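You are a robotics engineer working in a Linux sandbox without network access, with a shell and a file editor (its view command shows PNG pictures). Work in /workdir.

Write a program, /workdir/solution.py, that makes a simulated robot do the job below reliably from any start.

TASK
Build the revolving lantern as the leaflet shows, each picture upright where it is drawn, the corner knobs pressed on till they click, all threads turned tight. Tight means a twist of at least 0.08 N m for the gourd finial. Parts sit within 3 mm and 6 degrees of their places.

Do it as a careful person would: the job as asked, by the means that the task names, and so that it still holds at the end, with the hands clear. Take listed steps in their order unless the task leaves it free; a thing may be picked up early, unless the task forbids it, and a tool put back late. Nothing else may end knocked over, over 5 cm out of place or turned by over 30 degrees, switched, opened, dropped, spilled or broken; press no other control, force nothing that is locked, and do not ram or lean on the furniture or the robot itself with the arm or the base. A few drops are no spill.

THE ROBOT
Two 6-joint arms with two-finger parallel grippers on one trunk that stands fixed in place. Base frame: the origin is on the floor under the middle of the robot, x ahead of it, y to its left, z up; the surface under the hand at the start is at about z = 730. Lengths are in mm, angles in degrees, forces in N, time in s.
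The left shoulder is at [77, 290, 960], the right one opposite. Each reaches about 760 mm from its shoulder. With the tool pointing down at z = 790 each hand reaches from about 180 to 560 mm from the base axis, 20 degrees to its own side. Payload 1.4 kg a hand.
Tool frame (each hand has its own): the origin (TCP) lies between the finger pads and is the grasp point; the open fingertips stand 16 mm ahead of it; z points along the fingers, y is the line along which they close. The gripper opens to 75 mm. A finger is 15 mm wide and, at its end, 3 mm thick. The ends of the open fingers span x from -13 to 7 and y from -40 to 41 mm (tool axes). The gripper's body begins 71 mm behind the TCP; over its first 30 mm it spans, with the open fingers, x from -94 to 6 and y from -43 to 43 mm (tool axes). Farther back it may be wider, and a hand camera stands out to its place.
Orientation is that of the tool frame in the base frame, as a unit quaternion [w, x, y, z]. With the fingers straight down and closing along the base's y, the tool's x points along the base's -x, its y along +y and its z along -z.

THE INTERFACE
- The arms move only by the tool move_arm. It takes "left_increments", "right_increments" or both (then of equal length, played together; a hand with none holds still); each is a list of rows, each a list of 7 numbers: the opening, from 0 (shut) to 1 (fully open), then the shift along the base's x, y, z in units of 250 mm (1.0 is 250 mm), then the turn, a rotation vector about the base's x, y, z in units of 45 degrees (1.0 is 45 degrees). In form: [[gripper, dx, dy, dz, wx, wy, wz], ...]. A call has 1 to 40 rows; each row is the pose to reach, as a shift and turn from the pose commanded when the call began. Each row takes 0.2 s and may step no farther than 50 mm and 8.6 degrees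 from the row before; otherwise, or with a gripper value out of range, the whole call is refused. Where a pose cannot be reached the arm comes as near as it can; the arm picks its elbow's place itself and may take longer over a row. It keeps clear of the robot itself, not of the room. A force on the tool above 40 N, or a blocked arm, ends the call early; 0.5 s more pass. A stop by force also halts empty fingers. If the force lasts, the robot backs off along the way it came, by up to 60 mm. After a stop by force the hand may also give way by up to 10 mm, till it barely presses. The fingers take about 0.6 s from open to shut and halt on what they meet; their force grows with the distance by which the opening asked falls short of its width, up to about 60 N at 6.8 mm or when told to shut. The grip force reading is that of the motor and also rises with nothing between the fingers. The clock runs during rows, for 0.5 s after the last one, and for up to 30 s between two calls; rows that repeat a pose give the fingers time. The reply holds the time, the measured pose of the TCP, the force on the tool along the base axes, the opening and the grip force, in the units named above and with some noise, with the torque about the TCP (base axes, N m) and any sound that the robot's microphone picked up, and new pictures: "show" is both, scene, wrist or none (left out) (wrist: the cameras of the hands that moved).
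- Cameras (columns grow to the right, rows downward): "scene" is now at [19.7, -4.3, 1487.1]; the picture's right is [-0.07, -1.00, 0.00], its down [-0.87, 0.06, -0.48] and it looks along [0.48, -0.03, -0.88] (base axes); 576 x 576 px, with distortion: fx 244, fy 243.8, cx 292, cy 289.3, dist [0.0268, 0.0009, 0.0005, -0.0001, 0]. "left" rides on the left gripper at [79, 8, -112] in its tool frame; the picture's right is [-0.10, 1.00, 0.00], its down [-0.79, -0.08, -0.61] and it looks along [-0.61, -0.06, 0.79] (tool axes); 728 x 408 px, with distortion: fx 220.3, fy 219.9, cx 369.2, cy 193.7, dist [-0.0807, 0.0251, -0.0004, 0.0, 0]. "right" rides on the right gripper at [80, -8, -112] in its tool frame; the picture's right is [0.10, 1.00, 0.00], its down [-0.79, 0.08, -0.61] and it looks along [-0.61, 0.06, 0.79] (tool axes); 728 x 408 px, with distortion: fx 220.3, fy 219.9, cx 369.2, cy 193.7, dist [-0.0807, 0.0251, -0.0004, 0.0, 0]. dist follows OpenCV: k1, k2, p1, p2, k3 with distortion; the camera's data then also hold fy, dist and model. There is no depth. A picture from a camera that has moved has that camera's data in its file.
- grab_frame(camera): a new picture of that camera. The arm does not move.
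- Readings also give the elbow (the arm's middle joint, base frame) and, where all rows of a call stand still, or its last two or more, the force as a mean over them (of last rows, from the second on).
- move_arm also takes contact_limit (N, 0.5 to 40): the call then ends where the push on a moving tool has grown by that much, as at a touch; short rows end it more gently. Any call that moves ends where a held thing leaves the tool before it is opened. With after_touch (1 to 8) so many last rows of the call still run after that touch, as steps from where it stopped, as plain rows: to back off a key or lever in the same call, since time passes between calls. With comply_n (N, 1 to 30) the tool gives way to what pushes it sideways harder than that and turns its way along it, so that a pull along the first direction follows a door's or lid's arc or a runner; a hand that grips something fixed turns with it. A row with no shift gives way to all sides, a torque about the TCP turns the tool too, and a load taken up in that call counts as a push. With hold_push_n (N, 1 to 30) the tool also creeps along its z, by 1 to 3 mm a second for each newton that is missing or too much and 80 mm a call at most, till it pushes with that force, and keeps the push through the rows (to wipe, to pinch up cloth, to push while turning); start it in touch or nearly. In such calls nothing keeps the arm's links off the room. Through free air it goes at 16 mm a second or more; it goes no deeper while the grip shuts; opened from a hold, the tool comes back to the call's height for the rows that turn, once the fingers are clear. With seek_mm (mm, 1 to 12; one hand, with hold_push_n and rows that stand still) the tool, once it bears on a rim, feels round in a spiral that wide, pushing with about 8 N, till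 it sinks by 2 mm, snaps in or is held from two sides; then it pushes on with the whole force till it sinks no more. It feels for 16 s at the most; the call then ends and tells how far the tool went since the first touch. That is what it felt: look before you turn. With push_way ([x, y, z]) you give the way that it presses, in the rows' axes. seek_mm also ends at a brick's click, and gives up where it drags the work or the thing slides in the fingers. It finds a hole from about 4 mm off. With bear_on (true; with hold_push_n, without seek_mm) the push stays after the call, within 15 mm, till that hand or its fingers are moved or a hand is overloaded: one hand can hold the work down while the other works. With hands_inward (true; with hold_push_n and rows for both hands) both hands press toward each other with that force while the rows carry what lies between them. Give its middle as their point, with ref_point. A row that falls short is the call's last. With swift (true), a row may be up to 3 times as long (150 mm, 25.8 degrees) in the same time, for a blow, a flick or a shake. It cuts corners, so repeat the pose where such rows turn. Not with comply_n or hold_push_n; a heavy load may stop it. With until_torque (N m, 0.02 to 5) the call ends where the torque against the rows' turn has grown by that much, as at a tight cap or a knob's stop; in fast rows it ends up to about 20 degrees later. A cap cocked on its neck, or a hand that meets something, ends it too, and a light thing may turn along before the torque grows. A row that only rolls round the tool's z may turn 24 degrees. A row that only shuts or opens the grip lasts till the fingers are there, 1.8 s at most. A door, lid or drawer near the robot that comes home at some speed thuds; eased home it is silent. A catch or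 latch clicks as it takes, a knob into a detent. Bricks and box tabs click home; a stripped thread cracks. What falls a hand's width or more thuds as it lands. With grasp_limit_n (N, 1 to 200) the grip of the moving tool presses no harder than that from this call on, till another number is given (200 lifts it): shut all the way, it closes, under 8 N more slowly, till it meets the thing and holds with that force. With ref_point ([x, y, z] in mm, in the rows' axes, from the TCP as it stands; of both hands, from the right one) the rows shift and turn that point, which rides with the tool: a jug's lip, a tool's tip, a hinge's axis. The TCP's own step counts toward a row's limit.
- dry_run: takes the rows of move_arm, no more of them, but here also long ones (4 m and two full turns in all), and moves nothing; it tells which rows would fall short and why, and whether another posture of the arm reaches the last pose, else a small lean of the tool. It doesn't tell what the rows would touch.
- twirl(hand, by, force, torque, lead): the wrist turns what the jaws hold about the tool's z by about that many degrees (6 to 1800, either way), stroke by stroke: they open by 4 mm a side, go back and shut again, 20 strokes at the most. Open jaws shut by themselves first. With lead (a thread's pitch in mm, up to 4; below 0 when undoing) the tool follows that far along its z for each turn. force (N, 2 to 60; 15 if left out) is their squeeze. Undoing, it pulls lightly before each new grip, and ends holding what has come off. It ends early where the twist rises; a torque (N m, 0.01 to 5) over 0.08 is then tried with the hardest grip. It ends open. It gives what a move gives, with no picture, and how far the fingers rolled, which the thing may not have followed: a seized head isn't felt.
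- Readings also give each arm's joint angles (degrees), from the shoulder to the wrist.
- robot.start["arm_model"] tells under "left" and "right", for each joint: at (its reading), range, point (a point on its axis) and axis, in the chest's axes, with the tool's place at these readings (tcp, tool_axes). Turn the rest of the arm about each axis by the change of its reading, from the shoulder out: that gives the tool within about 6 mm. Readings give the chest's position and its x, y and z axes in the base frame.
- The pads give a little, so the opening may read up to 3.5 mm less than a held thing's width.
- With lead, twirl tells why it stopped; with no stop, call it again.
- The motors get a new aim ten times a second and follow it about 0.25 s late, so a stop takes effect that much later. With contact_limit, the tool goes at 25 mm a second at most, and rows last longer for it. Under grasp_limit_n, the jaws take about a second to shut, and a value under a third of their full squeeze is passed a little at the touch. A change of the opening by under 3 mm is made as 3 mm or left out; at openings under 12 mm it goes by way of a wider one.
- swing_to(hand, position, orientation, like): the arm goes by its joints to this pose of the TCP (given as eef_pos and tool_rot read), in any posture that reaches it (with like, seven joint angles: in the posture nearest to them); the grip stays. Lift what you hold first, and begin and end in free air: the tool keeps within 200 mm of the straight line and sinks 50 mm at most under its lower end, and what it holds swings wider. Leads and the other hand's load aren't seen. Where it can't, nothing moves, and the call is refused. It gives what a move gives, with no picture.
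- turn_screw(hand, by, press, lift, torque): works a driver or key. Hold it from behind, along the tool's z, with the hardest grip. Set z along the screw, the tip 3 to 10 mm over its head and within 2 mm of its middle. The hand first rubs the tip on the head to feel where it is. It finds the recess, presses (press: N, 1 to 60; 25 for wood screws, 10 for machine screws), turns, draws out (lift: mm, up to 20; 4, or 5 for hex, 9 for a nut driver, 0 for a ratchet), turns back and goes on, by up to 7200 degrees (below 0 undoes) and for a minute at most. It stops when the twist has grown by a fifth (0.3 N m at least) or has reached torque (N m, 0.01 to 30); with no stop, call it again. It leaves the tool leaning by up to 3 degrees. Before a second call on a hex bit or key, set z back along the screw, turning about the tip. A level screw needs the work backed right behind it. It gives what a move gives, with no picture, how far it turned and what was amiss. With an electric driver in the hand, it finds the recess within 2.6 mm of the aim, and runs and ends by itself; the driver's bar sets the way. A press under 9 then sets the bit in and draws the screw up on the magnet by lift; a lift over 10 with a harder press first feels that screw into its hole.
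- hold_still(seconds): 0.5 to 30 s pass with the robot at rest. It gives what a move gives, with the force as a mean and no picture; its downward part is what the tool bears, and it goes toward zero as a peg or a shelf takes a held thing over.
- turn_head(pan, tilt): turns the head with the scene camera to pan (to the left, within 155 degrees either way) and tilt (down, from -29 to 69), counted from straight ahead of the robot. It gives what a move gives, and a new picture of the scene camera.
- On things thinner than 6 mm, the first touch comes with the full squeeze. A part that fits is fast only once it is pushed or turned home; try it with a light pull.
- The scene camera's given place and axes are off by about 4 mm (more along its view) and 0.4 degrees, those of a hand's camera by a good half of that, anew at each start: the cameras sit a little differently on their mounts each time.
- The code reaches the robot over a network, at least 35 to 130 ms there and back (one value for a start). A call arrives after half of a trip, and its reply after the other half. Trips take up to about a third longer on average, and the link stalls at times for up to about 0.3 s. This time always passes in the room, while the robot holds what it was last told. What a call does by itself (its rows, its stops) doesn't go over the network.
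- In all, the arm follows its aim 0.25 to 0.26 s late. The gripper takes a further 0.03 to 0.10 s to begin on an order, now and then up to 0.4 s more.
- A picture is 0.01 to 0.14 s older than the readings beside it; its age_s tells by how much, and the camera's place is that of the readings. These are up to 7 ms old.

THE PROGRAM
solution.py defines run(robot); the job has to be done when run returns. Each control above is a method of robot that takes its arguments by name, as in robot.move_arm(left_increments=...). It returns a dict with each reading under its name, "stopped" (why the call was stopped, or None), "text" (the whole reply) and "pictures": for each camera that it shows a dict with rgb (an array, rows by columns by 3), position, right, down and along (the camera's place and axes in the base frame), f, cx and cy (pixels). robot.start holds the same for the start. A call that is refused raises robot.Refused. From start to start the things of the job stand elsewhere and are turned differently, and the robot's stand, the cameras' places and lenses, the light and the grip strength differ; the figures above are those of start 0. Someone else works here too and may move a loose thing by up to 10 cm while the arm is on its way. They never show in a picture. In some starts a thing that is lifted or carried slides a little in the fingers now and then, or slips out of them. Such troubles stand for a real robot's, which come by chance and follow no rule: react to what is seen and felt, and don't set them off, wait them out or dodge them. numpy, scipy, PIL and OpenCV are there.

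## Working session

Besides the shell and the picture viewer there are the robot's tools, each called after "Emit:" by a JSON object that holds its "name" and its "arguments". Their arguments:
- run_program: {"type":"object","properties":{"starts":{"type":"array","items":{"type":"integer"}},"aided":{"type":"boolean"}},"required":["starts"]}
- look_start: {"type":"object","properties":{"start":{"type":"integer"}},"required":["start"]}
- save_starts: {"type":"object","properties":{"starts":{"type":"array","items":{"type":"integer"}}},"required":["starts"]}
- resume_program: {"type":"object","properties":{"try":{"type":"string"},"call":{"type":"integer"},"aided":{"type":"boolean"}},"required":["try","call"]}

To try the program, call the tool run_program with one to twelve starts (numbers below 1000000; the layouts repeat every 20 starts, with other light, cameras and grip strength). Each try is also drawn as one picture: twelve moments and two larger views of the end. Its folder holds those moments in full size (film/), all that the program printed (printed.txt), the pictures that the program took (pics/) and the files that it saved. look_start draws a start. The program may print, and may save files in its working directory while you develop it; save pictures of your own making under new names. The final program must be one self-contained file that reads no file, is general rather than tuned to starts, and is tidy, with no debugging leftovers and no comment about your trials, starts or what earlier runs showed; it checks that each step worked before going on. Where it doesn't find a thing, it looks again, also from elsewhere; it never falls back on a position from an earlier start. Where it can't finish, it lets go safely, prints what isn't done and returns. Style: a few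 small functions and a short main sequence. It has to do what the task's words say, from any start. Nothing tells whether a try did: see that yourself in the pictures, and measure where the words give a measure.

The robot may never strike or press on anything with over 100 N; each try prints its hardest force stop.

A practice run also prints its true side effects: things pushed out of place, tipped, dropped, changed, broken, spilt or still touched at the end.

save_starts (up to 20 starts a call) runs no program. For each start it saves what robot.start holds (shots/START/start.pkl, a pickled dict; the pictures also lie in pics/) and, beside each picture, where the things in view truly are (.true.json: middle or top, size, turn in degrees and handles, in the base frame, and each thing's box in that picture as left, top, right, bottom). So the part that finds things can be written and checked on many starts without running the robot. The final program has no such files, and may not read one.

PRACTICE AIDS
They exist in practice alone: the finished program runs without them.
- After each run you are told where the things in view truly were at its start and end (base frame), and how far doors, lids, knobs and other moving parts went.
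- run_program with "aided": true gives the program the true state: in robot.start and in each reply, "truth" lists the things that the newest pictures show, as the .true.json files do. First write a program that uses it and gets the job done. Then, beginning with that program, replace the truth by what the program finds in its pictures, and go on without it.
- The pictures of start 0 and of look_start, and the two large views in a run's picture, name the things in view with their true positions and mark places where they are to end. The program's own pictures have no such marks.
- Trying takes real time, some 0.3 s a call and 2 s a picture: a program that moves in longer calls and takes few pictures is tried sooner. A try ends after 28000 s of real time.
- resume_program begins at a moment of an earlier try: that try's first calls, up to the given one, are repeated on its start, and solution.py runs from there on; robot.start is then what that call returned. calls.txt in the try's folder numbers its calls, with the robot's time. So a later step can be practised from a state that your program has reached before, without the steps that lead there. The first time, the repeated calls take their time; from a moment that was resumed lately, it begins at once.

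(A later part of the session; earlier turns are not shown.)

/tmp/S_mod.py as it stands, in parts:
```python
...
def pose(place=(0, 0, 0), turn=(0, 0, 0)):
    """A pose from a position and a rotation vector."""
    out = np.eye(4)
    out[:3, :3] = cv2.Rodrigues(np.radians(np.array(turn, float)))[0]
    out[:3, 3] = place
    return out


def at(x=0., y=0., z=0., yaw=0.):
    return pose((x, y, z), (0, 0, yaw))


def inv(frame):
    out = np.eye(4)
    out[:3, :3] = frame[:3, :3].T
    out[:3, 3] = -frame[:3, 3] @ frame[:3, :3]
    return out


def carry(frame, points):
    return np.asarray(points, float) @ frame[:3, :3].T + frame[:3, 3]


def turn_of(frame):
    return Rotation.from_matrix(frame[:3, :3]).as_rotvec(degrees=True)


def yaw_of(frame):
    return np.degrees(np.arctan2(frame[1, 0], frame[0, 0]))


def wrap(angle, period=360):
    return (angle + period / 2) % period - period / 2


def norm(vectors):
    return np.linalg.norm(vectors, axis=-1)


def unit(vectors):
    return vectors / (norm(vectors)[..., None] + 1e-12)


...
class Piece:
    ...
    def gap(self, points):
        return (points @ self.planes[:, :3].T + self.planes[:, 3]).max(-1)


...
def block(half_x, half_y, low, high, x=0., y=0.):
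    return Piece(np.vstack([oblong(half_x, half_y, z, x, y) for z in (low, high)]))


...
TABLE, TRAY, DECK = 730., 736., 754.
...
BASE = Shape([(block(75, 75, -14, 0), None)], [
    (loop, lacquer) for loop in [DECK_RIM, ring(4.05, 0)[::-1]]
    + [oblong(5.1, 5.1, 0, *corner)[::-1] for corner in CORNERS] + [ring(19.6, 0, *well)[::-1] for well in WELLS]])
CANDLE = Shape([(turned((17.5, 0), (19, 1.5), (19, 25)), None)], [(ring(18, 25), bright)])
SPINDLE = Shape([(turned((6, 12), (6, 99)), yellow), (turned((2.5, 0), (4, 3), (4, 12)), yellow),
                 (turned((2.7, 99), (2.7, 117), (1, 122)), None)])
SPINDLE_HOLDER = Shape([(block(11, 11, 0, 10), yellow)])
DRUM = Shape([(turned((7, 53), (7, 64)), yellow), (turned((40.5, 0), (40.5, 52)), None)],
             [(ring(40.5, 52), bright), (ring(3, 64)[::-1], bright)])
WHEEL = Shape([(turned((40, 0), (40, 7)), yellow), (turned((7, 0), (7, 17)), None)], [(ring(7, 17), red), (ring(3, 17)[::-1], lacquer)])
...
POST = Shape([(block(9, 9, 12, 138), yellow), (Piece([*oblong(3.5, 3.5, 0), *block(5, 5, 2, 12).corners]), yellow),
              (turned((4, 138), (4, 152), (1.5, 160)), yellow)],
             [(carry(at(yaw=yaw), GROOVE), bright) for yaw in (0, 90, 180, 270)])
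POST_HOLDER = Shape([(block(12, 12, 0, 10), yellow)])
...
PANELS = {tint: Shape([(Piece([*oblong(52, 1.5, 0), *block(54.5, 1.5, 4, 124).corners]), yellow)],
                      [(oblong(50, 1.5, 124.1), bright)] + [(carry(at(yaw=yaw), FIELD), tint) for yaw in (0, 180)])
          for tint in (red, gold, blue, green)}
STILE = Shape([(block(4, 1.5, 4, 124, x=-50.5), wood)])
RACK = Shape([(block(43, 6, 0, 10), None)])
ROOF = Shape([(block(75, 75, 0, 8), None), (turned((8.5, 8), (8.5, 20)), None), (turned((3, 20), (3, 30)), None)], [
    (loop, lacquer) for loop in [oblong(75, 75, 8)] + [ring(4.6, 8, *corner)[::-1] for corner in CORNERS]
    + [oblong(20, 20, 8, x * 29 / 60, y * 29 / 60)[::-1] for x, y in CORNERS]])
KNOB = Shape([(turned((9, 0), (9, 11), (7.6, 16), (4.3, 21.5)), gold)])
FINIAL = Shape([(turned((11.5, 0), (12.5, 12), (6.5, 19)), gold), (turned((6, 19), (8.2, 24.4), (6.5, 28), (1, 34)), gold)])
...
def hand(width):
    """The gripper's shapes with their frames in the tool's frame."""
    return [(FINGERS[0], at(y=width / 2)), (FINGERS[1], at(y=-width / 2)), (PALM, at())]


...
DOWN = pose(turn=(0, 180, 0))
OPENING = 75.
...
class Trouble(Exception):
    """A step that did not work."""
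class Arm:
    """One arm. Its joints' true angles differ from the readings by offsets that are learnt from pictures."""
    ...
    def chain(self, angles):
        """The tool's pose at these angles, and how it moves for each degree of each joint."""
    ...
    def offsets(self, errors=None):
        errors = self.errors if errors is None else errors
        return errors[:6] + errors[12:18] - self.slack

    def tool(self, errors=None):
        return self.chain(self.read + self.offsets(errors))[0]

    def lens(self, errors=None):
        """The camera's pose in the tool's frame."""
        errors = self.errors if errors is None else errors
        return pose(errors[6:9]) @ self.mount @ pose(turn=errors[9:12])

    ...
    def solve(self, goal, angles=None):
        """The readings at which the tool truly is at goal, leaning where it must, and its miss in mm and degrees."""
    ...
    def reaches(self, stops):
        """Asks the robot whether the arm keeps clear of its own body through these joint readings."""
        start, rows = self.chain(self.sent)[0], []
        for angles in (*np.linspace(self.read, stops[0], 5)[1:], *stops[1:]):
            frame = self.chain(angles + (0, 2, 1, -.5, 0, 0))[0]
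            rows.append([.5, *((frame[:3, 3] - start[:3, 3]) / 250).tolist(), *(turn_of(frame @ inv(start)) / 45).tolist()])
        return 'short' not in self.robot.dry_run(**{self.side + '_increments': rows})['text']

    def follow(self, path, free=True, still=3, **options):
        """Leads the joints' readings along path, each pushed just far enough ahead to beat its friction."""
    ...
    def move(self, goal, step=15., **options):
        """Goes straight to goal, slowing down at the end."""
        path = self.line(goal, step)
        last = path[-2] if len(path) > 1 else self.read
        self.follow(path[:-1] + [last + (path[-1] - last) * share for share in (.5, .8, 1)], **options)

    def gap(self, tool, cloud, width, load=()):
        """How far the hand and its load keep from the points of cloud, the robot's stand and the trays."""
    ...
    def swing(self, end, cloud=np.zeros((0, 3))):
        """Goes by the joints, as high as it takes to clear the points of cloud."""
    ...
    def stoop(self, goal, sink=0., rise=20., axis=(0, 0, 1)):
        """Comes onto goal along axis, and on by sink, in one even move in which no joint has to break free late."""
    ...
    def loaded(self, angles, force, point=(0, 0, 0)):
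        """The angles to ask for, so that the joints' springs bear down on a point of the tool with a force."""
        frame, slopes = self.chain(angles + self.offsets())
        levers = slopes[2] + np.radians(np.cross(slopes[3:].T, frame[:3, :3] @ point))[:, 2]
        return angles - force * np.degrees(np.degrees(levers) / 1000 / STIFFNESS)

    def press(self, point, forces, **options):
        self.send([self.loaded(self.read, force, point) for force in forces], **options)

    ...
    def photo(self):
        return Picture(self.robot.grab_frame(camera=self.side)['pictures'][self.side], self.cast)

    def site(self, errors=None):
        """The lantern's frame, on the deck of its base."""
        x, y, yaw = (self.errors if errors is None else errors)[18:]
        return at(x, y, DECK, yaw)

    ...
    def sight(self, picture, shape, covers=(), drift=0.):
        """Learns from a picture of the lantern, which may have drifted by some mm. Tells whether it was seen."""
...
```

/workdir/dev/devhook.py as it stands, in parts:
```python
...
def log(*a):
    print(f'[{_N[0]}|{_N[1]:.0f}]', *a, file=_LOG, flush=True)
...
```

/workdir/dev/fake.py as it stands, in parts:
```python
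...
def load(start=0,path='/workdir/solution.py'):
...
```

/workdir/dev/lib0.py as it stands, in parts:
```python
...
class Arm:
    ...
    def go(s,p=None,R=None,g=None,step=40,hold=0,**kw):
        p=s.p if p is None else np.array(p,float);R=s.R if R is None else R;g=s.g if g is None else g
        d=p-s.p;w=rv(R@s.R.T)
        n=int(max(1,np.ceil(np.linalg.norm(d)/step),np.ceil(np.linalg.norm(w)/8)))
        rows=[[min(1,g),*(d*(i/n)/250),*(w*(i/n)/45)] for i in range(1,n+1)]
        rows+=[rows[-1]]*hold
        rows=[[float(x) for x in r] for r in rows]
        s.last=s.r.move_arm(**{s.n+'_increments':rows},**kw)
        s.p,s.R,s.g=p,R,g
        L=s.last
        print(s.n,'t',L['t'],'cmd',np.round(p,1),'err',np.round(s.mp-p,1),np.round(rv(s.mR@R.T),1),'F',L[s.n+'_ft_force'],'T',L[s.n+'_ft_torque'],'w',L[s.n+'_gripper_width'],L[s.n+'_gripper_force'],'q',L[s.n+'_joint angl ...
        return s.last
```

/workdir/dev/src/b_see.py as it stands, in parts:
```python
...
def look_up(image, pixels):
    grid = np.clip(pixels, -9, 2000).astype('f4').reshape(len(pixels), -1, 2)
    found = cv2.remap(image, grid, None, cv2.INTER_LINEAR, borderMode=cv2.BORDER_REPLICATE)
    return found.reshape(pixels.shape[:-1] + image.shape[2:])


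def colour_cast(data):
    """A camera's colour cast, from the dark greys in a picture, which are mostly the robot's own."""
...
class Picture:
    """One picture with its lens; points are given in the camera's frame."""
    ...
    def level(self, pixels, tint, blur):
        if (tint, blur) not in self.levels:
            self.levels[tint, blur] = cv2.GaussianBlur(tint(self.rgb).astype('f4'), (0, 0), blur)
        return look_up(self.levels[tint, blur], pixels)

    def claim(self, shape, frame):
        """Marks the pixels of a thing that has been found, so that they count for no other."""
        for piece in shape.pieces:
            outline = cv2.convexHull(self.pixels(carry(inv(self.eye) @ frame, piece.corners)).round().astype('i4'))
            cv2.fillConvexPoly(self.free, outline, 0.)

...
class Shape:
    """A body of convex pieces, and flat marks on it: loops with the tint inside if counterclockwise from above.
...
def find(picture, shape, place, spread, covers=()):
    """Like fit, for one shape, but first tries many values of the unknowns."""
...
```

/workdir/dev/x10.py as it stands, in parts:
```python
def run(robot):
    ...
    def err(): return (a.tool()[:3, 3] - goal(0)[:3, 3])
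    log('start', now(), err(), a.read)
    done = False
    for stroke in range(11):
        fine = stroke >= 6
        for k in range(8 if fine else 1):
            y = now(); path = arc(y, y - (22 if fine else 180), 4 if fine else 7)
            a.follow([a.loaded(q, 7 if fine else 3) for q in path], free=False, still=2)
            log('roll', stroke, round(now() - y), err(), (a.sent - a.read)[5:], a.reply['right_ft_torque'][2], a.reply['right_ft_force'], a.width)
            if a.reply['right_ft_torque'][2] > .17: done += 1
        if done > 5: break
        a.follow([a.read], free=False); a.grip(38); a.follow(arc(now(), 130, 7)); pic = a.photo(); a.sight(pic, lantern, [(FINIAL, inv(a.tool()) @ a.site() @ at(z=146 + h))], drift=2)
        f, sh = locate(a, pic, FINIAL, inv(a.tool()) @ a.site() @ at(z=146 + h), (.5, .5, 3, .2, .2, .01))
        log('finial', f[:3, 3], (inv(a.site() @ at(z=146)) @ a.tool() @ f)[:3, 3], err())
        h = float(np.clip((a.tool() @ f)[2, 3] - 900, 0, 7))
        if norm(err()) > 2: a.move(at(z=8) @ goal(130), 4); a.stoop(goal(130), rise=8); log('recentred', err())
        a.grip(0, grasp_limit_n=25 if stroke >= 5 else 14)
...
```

```bash
cd /workdir/dev; python3 - <<'E'
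import json,glob
seen={}
for f in glob.glob('../shots/*/pics/*.true.json'):
    for t in json.load(open(f))['things']: seen.setdefault(t['name'],(t['size'],t['foot_top_z'],[k for k in t if k not in('name','centre','size','yaw','tilt','foot_top_z','box')]))
for k,v in seen.items(): print(k,v)
E
cat > src/e_hand.py <<'E'


# ---------------------------------------------------------------- kinds of parts, and how to grip them

PINCH = (2, 0, 9)


@dataclasses.dataclass(eq=False)
class Kind:
    """How a kind of part is handled; heights are in its own frame."""
    name: str
    shape: Shape
    period: float               # it is gripped and set alike after this turn about z
    pinch: float                # height of the grip
    width: float                # what the jaws then hold
    opening: float
    squeeze: float
    pitches: tuple              # how far the fingers may lean from the vertical, the best first
    depth: float                # how far it goes down into its seat
    lean: float = .3            # how crooked it may stand
    holder: Shape = Shape([])
    shifts: tuple = ((0, 0),)   # places of the grip, ahead and up, the best first
    aside: float = 0.           # how far from its side it is looked at
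    front: Shape = None         # what the camera sees of it in the hand, if not all
    skirt: float = 0.           # how far it reaches down past the part of it that enters
    peek: float = 0.            # how far aside it is held to bring the lantern into view
    proud: float = 0.           # how far it stays above its seat until it is pressed or turned home
    traced: bool = False        # whether its edges help to find the lantern afterwards


KINDS = {kind.name: kind for kind in (
    Kind('candle', CANDLE, 15, 24, 38, 58, 15, (0, 15, -15, 30, -25), 12),
    Kind('spindle', SPINDLE, 15, 78, 12, 36, 30, (20, 10, 30, 0, 40, -10), 12, 1., SPINDLE_HOLDER),
    Kind('drum', DRUM, 15, 61, 14, 32, 20, (0, 15, 30, 45), 23, skirt=53),
    Kind('wheel', WHEEL, 15, 16, 14, 32, 20, (0, 15, 30), 12),
    Kind('post', POST, 90, 108, 18, 40, 40, (20, 30, 10, 0, 40), 12, 1., POST_HOLDER, ((0, 0), (0, 15)), traced=True),
    *(Kind(name, PANELS[tint], 180, 113, 3, 28, 30, (30, 37, 44, 50, 23), 148, 3., RACK, ((0, 0), (12, 0), (-20, 0)),
           aside=60, front=STILE, traced=True)
      for name, tint in (('star panel', red), ('carp panel', gold), ('moon panel', blue), ('lotus panel', green))),
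    Kind('roof', ROOF, 90, 17, 16.5, 36, 50, (0, 15, 30, 40), 22, peek=150, traced=True),
    Kind('knob', KNOB, 15, 12, 18, 38, 40, (0, 10, 20, 30, 40, -10), 14, proud=2.5),
    Kind('finial', FINIAL, 15, 9, 24.5, 44, 20, (0, 10, -10), 8, shifts=((-2, 0),), proud=6))}


@dataclasses.dataclass(eq=False)
class Part:
    kind: Kind
    frame: np.ndarray           # where it stands, or stood before it was taken
    held: np.ndarray = None     # its frame in the tool's


@dataclasses.dataclass(order=True)
class Plan:
    """A way to move a part: its frame and its seat as turned for the grip, which is given in its frame."""
    effort: float
    frame: np.ndarray = dataclasses.field(compare=False)
    grip: np.ndarray = dataclasses.field(compare=False)
    seat: np.ndarray = dataclasses.field(compare=False)
    look: np.ndarray = dataclasses.field(compare=False)


def aim(point, yaw, pitch=0., back=0., lean=0.):
    """The tool's pose with the fingertips' pinch on a point or back from it, pitched towards yaw."""
    return at(*point, yaw) @ pose(turn=(lean, -pitch, 0)) @ DOWN @ at(z=-back) @ at(*-np.array(PINCH))


def effort(arm, goals, cloud, width, strict):
    """How awkward it is for the arm to take these poses in turn."""
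    total, angles = 0, None
    for goal in goals:
        angles, miss = arm.solve(goal, angles)
        room = np.minimum(angles - arm.limits[:, 0], arm.limits[:, 1] - angles)
        total += strict * miss + (np.maximum(10 - room, 0) ** 2).sum() / 10 + abs(angles[5]) / 60
        total += max(angles[2] - 134, 0) ** 2 / 4
        if miss > 15:
            return total + 1000
        total += max(12 - arm.gap(arm.chain(angles + arm.offsets())[0], cloud, width), 0) ** 2
    return total


def plans(arm, part, seat, cloud):
    """Ways to grip a part and to set it into a seat of the lantern, the easiest first."""
    kind, found, yaws = part.kind, [], np.arange(0, 360, max(part.kind.period, 30))
    for (rank, pitch), (place, (along, up)) in itertools.product(enumerate(kind.pitches), enumerate(kind.shifts)):
        if len(found) > 8 and min(found).effort < 3 * (rank + place):
            continue
        grip = aim((along, 0, kind.pinch + up), 0, pitch)
        sets = [effort(arm, [arm.site() @ seat @ at(z=rise, yaw=yaw) @ grip for rise in (kind.depth + kind.skirt + 22, 0)],
                       cloud, kind.width + 12, 80) for yaw in yaws]
        for yaw in yaws if min(sets) < 1000 else ():
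            frame = part.frame @ at(yaw=yaw)
            take = effort(arm, [frame @ grip, at(z=18) @ frame @ grip], cloud, kind.opening, 15)
            if take < 1000:
                look, side = min((effort(arm, [frame @ grip @ at(0, side, -70)], cloud, kind.opening, 3), side)
                                 for side in {kind.aside, -kind.aside})
                found.append(Plan(take + look / 2 + min(sets) + 3 * (rank + place), frame, grip,
                                  seat @ at(yaw=yaws[np.argmin(sets)]), frame @ grip @ at(0, side, -70)))
    return sorted(found)


def locate(arm, picture, shape, frame, sigmas, covers=(), pivot=0.):
    """Refines a shape's frame from a picture, all in the tool's frame. Returns it and the share of edges found."""
    back = inv(arm.lens())

    def moved(x):
        return frame @ at(z=pivot) @ pose(x[:3], x[3:]) @ at(z=-pivot)

    covers = [(cover, back @ place) for cover, place in [*covers, *hand(arm.width)]]
    x, _, share = find(picture, shape, lambda x: back @ moved(x), np.diag(np.square(sigmas)), covers)
    log('locate', round(share, 2), x)
    return moved(x), share
E
cat > src/f_bench.py <<'E'


# ---------------------------------------------------------------- the bench: what stands where

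PARK = np.array([-40, 5, 85, 80, 90, -20.])
HANDY = (350, -55)


def grid(z, spacing=5.):
    """Points over the part of the table that the arms reach."""
    x, y = np.meshgrid(np.arange(150, 720, spacing), np.arange(-720, 560, spacing), indexing='ij')
    return np.stack([x, y, np.full(x.shape, z)], -1)


class Bench:
    """The arms, the loose parts, and the lantern as far as it is built."""

    def __init__(self, robot):
        self.robot, self.arms = robot, [Arm(robot, side) for side in ('left', 'right')]
        self.cast = colour_cast(robot.start['pictures']['scene'])
        self.loose, self.lantern, self.busy = [], BASE, None

    def cloud(self, arm, but=None):
        """Points on all that is in the arm's way."""
        if not self.loose and self.lantern is BASE:
            return grid(900., 25.).reshape(-1, 3)
        return np.vstack([carry(arm.site(), self.lantern.cloud)] + [
            carry(part.frame, part.kind.shape.cloud) for part in self.loose if part is not but and part.held is None])

    def nearest(self, point):
        return min(self.arms, key=lambda arm: norm(arm.pivots[0, :2] - point[:2]))

    def park(self, but=None):
        for arm in self.arms:
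            if arm is not but and np.abs(arm.read - PARK).max() > 10:
                arm.swing(PARK, self.cloud(arm))
        self.busy = but

    def overview(self):
        self.park()
        return Picture(self.robot.grab_frame(camera='scene')['pictures']['scene'], self.cast)

    def view(self, arm, turn=0., pitch=25., back=80., lean=0., covers=(), drift=1.):
        """Looks at the lantern, turned from the arm's own side. Returns the picture if it was seen."""
        top = arm.site()[:3, 3] + (0, 0, self.lantern.cloud[:, 2].max())
        goal, cloud = aim(top, arm.heading(top) + turn, pitch, back, lean), self.cloud(arm)
        angles, miss = arm.solve(goal)
        if miss < 25 and arm.gap(arm.chain(angles + arm.offsets())[0], cloud, OPENING) > 20 and arm.reaches([angles]):
            arm.opening = OPENING
            arm.swing(angles, cloud)
            picture = arm.photo()
            if arm.sight(picture, self.lantern, covers, drift):
                return picture
        log('no view', turn, pitch, back, round(miss))

    def learn(self, arm, count=6):
        """Learns the arm's errors from views of the lantern."""
        self.park(arm)
        views = ((0, 15, 170, 0), (45, 15, 130, 10), (-50, 15, 130, -10), (-10, 25, 90, 0), (60, 0, 80, 10), (-75, 0, 100, -10))
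        if sum(self.view(arm, *view, drift=0.) is not None for view in views[:count]) < 2:
            raise Trouble(f'the {arm.side} hand does not see the base')

    def watch(self, arm):
        """Parks the other arm and looks at the lantern; returns the picture."""
        self.park(arm)
        for turn, pitch, drift in ((0, 25, 1.5), (25, 35, 5), (-25, 15, 8)):
            picture = self.view(arm, turn, pitch, drift=drift)
            if picture:
                return picture
        raise Trouble('the lantern is not where it was')

    def handy_site(self, picture, base):
        """A free place on the table where both arms reach the lantern well."""
        picture.free[:] = 1
        picture.claim(Shape([(block(90, 90, -24, 0), None)]), base)
        points = grid(TABLE)
        pixels = picture.pixels(carry(inv(picture.eye), points))
        bare = (picture.level(pixels, yellow, .7) > .4) | (look_up(picture.free, pixels) < .5)
        room = 5 * cv2.distanceTransform(cv2.medianBlur(bare.astype('u1'), 3), cv2.DIST_C, 3)
        parts = np.vstack([carry(part.frame, part.kind.shape.cloud[::5]) for part in self.loose])
        sweep = KDTree(parts[:, :2]).query(points[..., :2])[0]
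        cost = norm(points[..., :2] - HANDY) + 10 * np.maximum(88 - room, 0) + 3 * np.maximum(115 - sweep, 0)
        return points.reshape(-1, 3)[cost.argmin(), :2]
E
cat > src/g_steps.py <<'E'


# ---------------------------------------------------------------- taking and setting a part

def approach(bench, arm, part, seat, skip):
    """Brings the open hand before the part and looks at it closely. Returns the plan for it."""
    kind = part.kind
    for shift, turn in ((9, 20), (4, 4), (4, 4)):
        usable = (plan for plan in plans(arm, part, seat, bench.cloud(arm, part))[:12]
                  if arm.reaches(arm.series([plan.look, plan.frame @ plan.grip]))
                  and arm.reaches(arm.series([arm.site() @ plan.seat @ at(z=rise) @ plan.grip for rise in (kind.depth + 22, 0)])))
        choice = list(itertools.islice(usable, skip + 1))
        if not choice:
            raise Trouble(f'the {kind.name} is out of reach')
        plan, arm.opening = choice[-1], kind.opening
        log('plan', round(plan.effort), 'pitch', round(np.degrees(np.arccos(-plan.grip[2, 2]))), plan.grip[:3, 3], 'yaws', round(yaw_of(plan.frame)), round(yaw_of(plan.seat)), arm.solve(plan.frame @ plan.grip)[0])
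        arm.swing(arm.solve(plan.look)[0], bench.cloud(arm))
        back = inv(arm.tool())
        covers = [(other.kind.shape, back @ other.frame) for other in bench.loose
                  if other is not part and norm(other.frame[:3, 3] - part.frame[:3, 3]) < 160]
        turn = turn if kind.period == 90 and kind.holder.solids else 4 if kind.period > 15 or kind.holder.solids else .01
        seen, share = locate(arm, arm.photo(), kind.shape + kind.holder, back @ plan.frame,
                             (shift, shift, 1, kind.lean, kind.lean if kind.period < 180 else .2, turn), covers)
        if share < .4:
            raise Trouble(f'the {kind.name} is not where it was')
        part.frame = arm.tool() @ seen
        change = inv(plan.frame) @ part.frame
        if norm(change[:3, 3]) < 12 and (kind.period == 15 or abs(yaw_of(change)) < 6):
            return plan
    raise Trouble(f'the {kind.name} does not stand still')


def regard(bench, arm, part, lantern=True):
    """Looks at the part in the hand, which may have slid, and at the lantern. Tells whether that was seen."""
    kind, picture = part.kind, arm.photo()
    if abs(arm.width - kind.width + .7) > 2.5:
        raise Trouble(f'the {kind.name} is not in the hand as it should be')
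    (kept, share), (slid, better) = (
        locate(arm, picture, kind.front or kind.shape, part.held, sigmas, [(bench.lantern, inv(arm.tool()) @ arm.site())], kind.pinch)
        for sigmas in ((.7, .5, .7, .25, .5, .15), (3, .5, 4, .25, 4, .15)))
    part.held = slid if better > share + .15 else kept
    arm.load = [(kind.shape, part.held)]
    return lantern and arm.sight(picture, bench.lantern, arm.load, drift=.7)


def take(bench, arm, part, grip):
    """Grips the part and lifts it off its place."""
    kind, goal = part.kind, part.frame @ grip
    arm.stoop(goal, rise=70, axis=-goal[:3, 2])
    log('at grip', (inv(goal) @ arm.tool())[:3, 3], turn_of(inv(goal) @ arm.tool()))
    width = arm.grip(0, grasp_limit_n=kind.squeeze)
    log('gripped', kind.name, width, arm.reply[arm.side + '_gripper_force'], (inv(goal) @ arm.tool())[:3, 3])
    if abs(width - kind.width + .7) > 2:
        raise Trouble(f'the fingers missed the {kind.name}')
    held = inv(arm.tool()) @ part.frame
    if kind.period > 15:
        held = at(*PINCH) @ pose(turn=turn_of(inv(held @ grip)) * (1, 0, 1)) @ at(*-np.array(PINCH)) @ held
    part.held = at(y=-carry(held, carry(grip, PINCH))[1]) @ held
    arm.move(at(z=25) @ goal, 6)
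    regard(bench, arm, part, lantern=False)


def insert(bench, arm, part, seat):
    """Sets the held part into its seat, as far as it goes without force."""
    kind, sink = part.kind, min(part.kind.depth - part.kind.proud, 36)

    def goal(rise):
        return arm.site() @ at(z=rise) @ seat @ inv(part.held)

    def height():
        miss = inv(arm.site() @ seat) @ arm.tool() @ part.held
        log('height', miss[:3, 3], turn_of(miss), arm.reply[arm.side + '_ft_force'])
        return miss[2, 3]

    if kind.peek:
        aside = unit(arm.pivots[0] * (0, 1, 0)) * kind.peek
        arm.swing(arm.solve(at(*aside) @ goal(kind.depth + 40))[0], bench.cloud(arm))
        if not regard(bench, arm, part):
            raise Trouble('the lantern is not where it was')
    arm.swing(arm.solve(goal(kind.depth + kind.skirt + 26))[0], bench.cloud(arm))
    if not regard(bench, arm, part, not kind.peek) and not kind.peek:
        log('unseen')
    if kind.skirt:
        arm.move(goal(kind.depth + 26), 8)
    for _ in range(4):
        aimed = goal(kind.depth + 6)
        arm.stoop(aimed)
        drift = carry(arm.tool() @ part.held, (0, 0, kind.skirt)) - carry(aimed @ part.held, (0, 0, kind.skirt))
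        regard(bench, arm, part, not kind.peek)
        log('hover', drift)
        arm.stoop(at(*-.3 * drift[:2]) @ goal(kind.depth), sink + 3, rise=24)
        if kind.depth - sink > kind.proud and height() < kind.depth - sink + 5:
            arm.move(goal(-3), 8, free=False)
        if height() < kind.proud + 3.5:
            return
        regard(bench, arm, part, not kind.peek)
        log('STUCK')
        arm.move(at(z=kind.depth + 14 - height()) @ arm.tool(), 5)
    raise Trouble(f'the {kind.name} does not go into its seat')


def let_go(arm, opening):
    """Eases the arm, opens the fingers and draws them off."""
    arm.follow([arm.read], free=False)
    arm.load = []
    arm.grip(opening)
    arm.move(at(z=30) @ arm.tool(), 8)


def put_back(bench, arm, part):
    """Returns the held part to the place it came from."""
    goal = part.frame @ inv(part.held)
    arm.swing(arm.solve(at(z=30) @ goal)[0], bench.cloud(arm))
    arm.stoop(at(z=12) @ goal, 14)
    let_go(arm, part.kind.opening)
    part.held = None


def press_home(bench, arm, part, seat):
    """Presses the held knob down, harder each time, until it clicks."""
    arm.grip(0, grasp_limit_n=60)
    for force in (11, 15, 19, 23, 27, 31):
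        with contextlib.suppress(Trouble):
            arm.press(part.held[:3, 3], (force - 5, force - 2, force))
        log('press', force, (inv(arm.site() @ seat) @ arm.tool() @ part.held)[:3, 3], arm.reply[arm.side + '_ft_force'])
        if 'snap' in arm.heard:
            break
    arm.press(part.held[:3, 3], (force * .5, 0))
    if 'snap' not in arm.heard:
        raise Trouble('the knob did not click')


def screw_home(bench, arm, part, seat):
    """Turns the finial down, stroke by stroke, until the twist is well over what is asked."""
    kind, idle, rise = part.kind, [], part.kind.proud

    def arc(start, turn):
        return arm.series([arm.site() @ at(yaw=yaw) @ inv(arm.site()) @ start
                           for yaw in np.linspace(0, turn, int(abs(turn) / 6) + 2)[1:]], arm.read)

    def twist(turn):
        arm.follow([arm.loaded(angles, 5) for angles in arc(arm.site() @ at(z=rise, yaw=yaw) @ seat @ inv(part.held), -turn)], free=False, still=2)
        return arm.reply[arm.side + '_ft_torque'][2]

    for _ in range(24):
        yaw = yaw_of(arm.tool() @ part.held @ inv(arm.site() @ seat))
        for _ in range(12):
            if arm.read[5] * arm.axes[0, 2] > 70:
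                break
            near = len(idle) > 6 and idle[-1] > np.median(idle) + .08
            turn = 12 if near else 45
            idle.append(twist(turn))
            yaw -= turn
            log('twist', turn, round(idle[-1], 2), arm.read[5].round(), arm.width, (inv(arm.site() @ seat) @ arm.tool() @ part.held)[:3, 3])
            if len(idle) > 8 and sum(value > np.median(idle) + .13 for value in idle[-5:]) >= 2:
                return
        arm.follow([arm.read], free=False)
        arm.grip(kind.width + 14)
        start = arm.site() @ seat @ at(z=rise, yaw=yaw) @ aim((-2, 0, kind.pinch), 0)
        arm.follow(arc(start, wrap(arm.heading(start[:3, 3]) - yaw_of(start @ DOWN)) + 90))
        picture, expected = arm.photo(), inv(arm.tool()) @ arm.site() @ at(z=rise) @ seat
        arm.sight(picture, bench.lantern, [(kind.shape, expected)], drift=2)
        expected = inv(arm.tool()) @ arm.site() @ at(z=rise) @ seat
        part.held, share = locate(arm, picture, kind.shape, expected, (.4, .4, 1.5, .1, .1, .01))
        rise = float(np.clip((inv(arm.site() @ seat) @ arm.tool() @ part.held)[2, 3], 0, kind.proud))
        log('finial', round(rise, 1), part.held[:3, 3])
        if abs(arm.grip(0, grasp_limit_n=22) - kind.width) > 2.5:
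            raise Trouble('the finial is off its stud')
        part.held = inv(arm.tool()) @ arm.site() @ at(z=rise) @ seat @ at(yaw=yaw_of(arm.tool() @ DOWN @ inv(arm.site() @ seat)))
    raise Trouble('the finial does not get tight')
E
```

```text
lantern base ([150.0, 150.0, 24.0], [730.0, 754.0], [])
bamboo post ([18.0, 18.0, 160.0], [736.0, 896.0], [])
red star panel ([109.0, 3.0, 124.0], [736.0, 860.0], [])
yellow carp panel ([109.0, 3.0, 124.0], [736.0, 860.0], [])
blue moon panel ([109.0, 3.0, 124.0], [736.0, 860.0], [])
green lotus panel ([109.0, 3.0, 124.0], [736.0, 860.0], [])
tin candle ([38.0, 38.0, 26.0], [736.0, 762.0], [])
lantern spindle ([12.0, 12.0, 122.0], [736.0, 858.0], [])
paper shadow drum ([81.0, 81.0, 64.0], [736.0, 800.0], [])
foil vane wheel ([80.0, 80.0, 17.0], [736.0, 753.0], [])
lantern roof ([150.0, 150.0, 30.0], [736.0, 766.0], [])
corner knob ([18.0, 18.0, 23.0], [736.0, 759.0], [])
```

```bash
cd /workdir; ls; ls -la dev dev/src; wc -l dev/src/*
```

```text
__pycache__
dev
pics
runs
shots
solution.py
start0
tab.py
dev:
total 760
drwxr-xr-x 4 agent agent   4096 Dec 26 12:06 .
drwxr-xr-x 8 agent agent   4096 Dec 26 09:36 ..
-rwxr-xr-x 1 agent agent    230 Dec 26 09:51 build.sh
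-rw-r--r-- 1 agent agent 107874 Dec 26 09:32 calib.pkl
-rw-r--r-- 1 agent agent 145828 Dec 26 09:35 calib1.0.pkl
-rw-r--r-- 1 agent agent 145828 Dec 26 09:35 calib1.6.pkl
-rw-r--r-- 1 agent agent 145828 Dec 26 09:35 calib2.2.pkl
-rw-r--r-- 1 agent agent    824 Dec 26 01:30 cam.py
-rw-r--r-- 1 agent agent    187 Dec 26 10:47 cat.py
-rw-r--r-- 1 agent agent   2456 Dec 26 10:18 devhook.py
-rw-r--r-- 1 agent agent   1367 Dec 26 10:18 fake.py
-rw-r--r-- 1 agent agent      5 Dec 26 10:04 fits.pkl
-rw-r--r-- 1 agent agent   2952 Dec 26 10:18 fits.py
-rw-r--r-- 1 agent agent    564 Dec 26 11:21 jobs.py
-rw-r--r-- 1 agent agent   1302 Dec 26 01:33 kin.py
-rwxr-xr-x 1 agent agent    241 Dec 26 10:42 lg.sh
-rw-r--r-- 1 agent agent   1576 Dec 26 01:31 lib0.py
-rw-r--r-- 1 agent agent   3439 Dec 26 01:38 meas.py
-rwxr-xr-x 1 agent agent   1041 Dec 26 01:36 mont.py
-rw-r--r-- 1 agent agent   1037 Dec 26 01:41 plot.py
-rw-r--r-- 1 agent agent   1821 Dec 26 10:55 reach.py
drwxr-xr-x 2 agent agent   4096 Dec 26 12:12 src
drwxr-xr-x 2 agent agent   4096 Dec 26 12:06 src_old1
-rw-r--r-- 1 agent agent  14333 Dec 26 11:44 st.py
-rwxr-xr-x 1 agent agent    169 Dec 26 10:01 state.sh
-rw-r--r-- 1 agent agent    992 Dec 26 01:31 t1.py
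-rw-r--r-- 1 agent agent   1265 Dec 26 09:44 t10.py
-rw-r--r-- 1 agent agent    937 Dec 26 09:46 t11.py
-rw-r--r-- 1 agent agent    743 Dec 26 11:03 t12.py
-rw-r--r-- 1 agent agent    213 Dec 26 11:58 t13.py
-rw-r--r-- 1 agent agent    547 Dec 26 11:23 t14.py
-rw-r--r-- 1 agent agent   1234 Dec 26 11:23 t15.py
-rw-r--r-- 1 agent agent    452 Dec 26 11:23 t16.py
-rw-r--r-- 1 agent agent    704 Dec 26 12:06 t17.py
-rw-r--r-- 1 agent agent    917 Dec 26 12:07 t18.py
-rw-r--r-- 1 agent agent    656 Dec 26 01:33 t2.py
-rw-r--r-- 1 agent agent   1821 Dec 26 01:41 t3.py
-rw-r--r-- 1 agent agent    749 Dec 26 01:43 t4.py
-rw-r--r-- 1 agent agent   2291 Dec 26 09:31 t5.py
-rw-r--r-- 1 agent agent   1568 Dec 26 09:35 t6.py
-rw-r--r-- 1 agent agent   1113 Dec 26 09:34 t7.py
-rw-r--r-- 1 agent agent   1654 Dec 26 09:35 t8.py
-rw-r--r-- 1 agent agent    945 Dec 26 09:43 t9.py
-rw-r--r-- 1 agent agent   2079 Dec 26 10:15 viz.py
-rw-r--r-- 1 agent agent   1527 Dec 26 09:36 x1.py
-rw-r--r-- 1 agent agent   2162 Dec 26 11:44 x10.py
-rw-r--r-- 1 agent agent    595 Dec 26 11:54 x11.py
-rw-r--r-- 1 agent agent    284 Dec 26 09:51 x2.py
-rw-r--r-- 1 agent agent     92 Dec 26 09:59 x3.py
-rw-r--r-- 1 agent agent   2694 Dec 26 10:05 x4.py
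-rw-r--r-- 1 agent agent   1555 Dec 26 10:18 x5.py
-rw-r--r-- 1 agent agent    881 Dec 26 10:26 x6.py
-rw-r--r-- 1 agent agent   2751 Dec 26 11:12 x7.py
-rw-r--r-- 1 agent agent    953 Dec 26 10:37 x8.py
-rw-r--r-- 1 agent agent   1021 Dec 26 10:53 x9.py
-rw-r--r-- 1 agent agent   3889 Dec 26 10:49 xlib.py

dev/src:
total 72
drwxr-xr-x 2 agent agent  4096 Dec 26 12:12 .
drwxr-xr-x 4 agent agent  4096 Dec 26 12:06 ..
-rw-r--r-- 1 agent agent  3659 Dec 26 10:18 a_geom.py
-rw-r--r-- 1 agent agent 13904 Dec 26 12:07 b_see.py
-rw-r--r-- 1 agent agent  3350 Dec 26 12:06 c_parts.py
-rw-r--r-- 1 agent agent 15220 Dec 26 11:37 d_arm.py
-rw-r--r-- 1 agent agent  5722 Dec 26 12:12 e_hand.py
-rw-r--r-- 1 agent agent  3977 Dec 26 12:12 f_bench.py
-rw-r--r-- 1 agent agent  8649 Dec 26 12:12 g_steps.py
  109 dev/src/a_geom.py
  286 dev/src/b_see.py
   48 dev/src/c_parts.py
  278 dev/src/d_arm.py
  111 dev/src/e_hand.py
   83 dev/src/f_bench.py
  170 dev/src/g_steps.py
 1085 total
```

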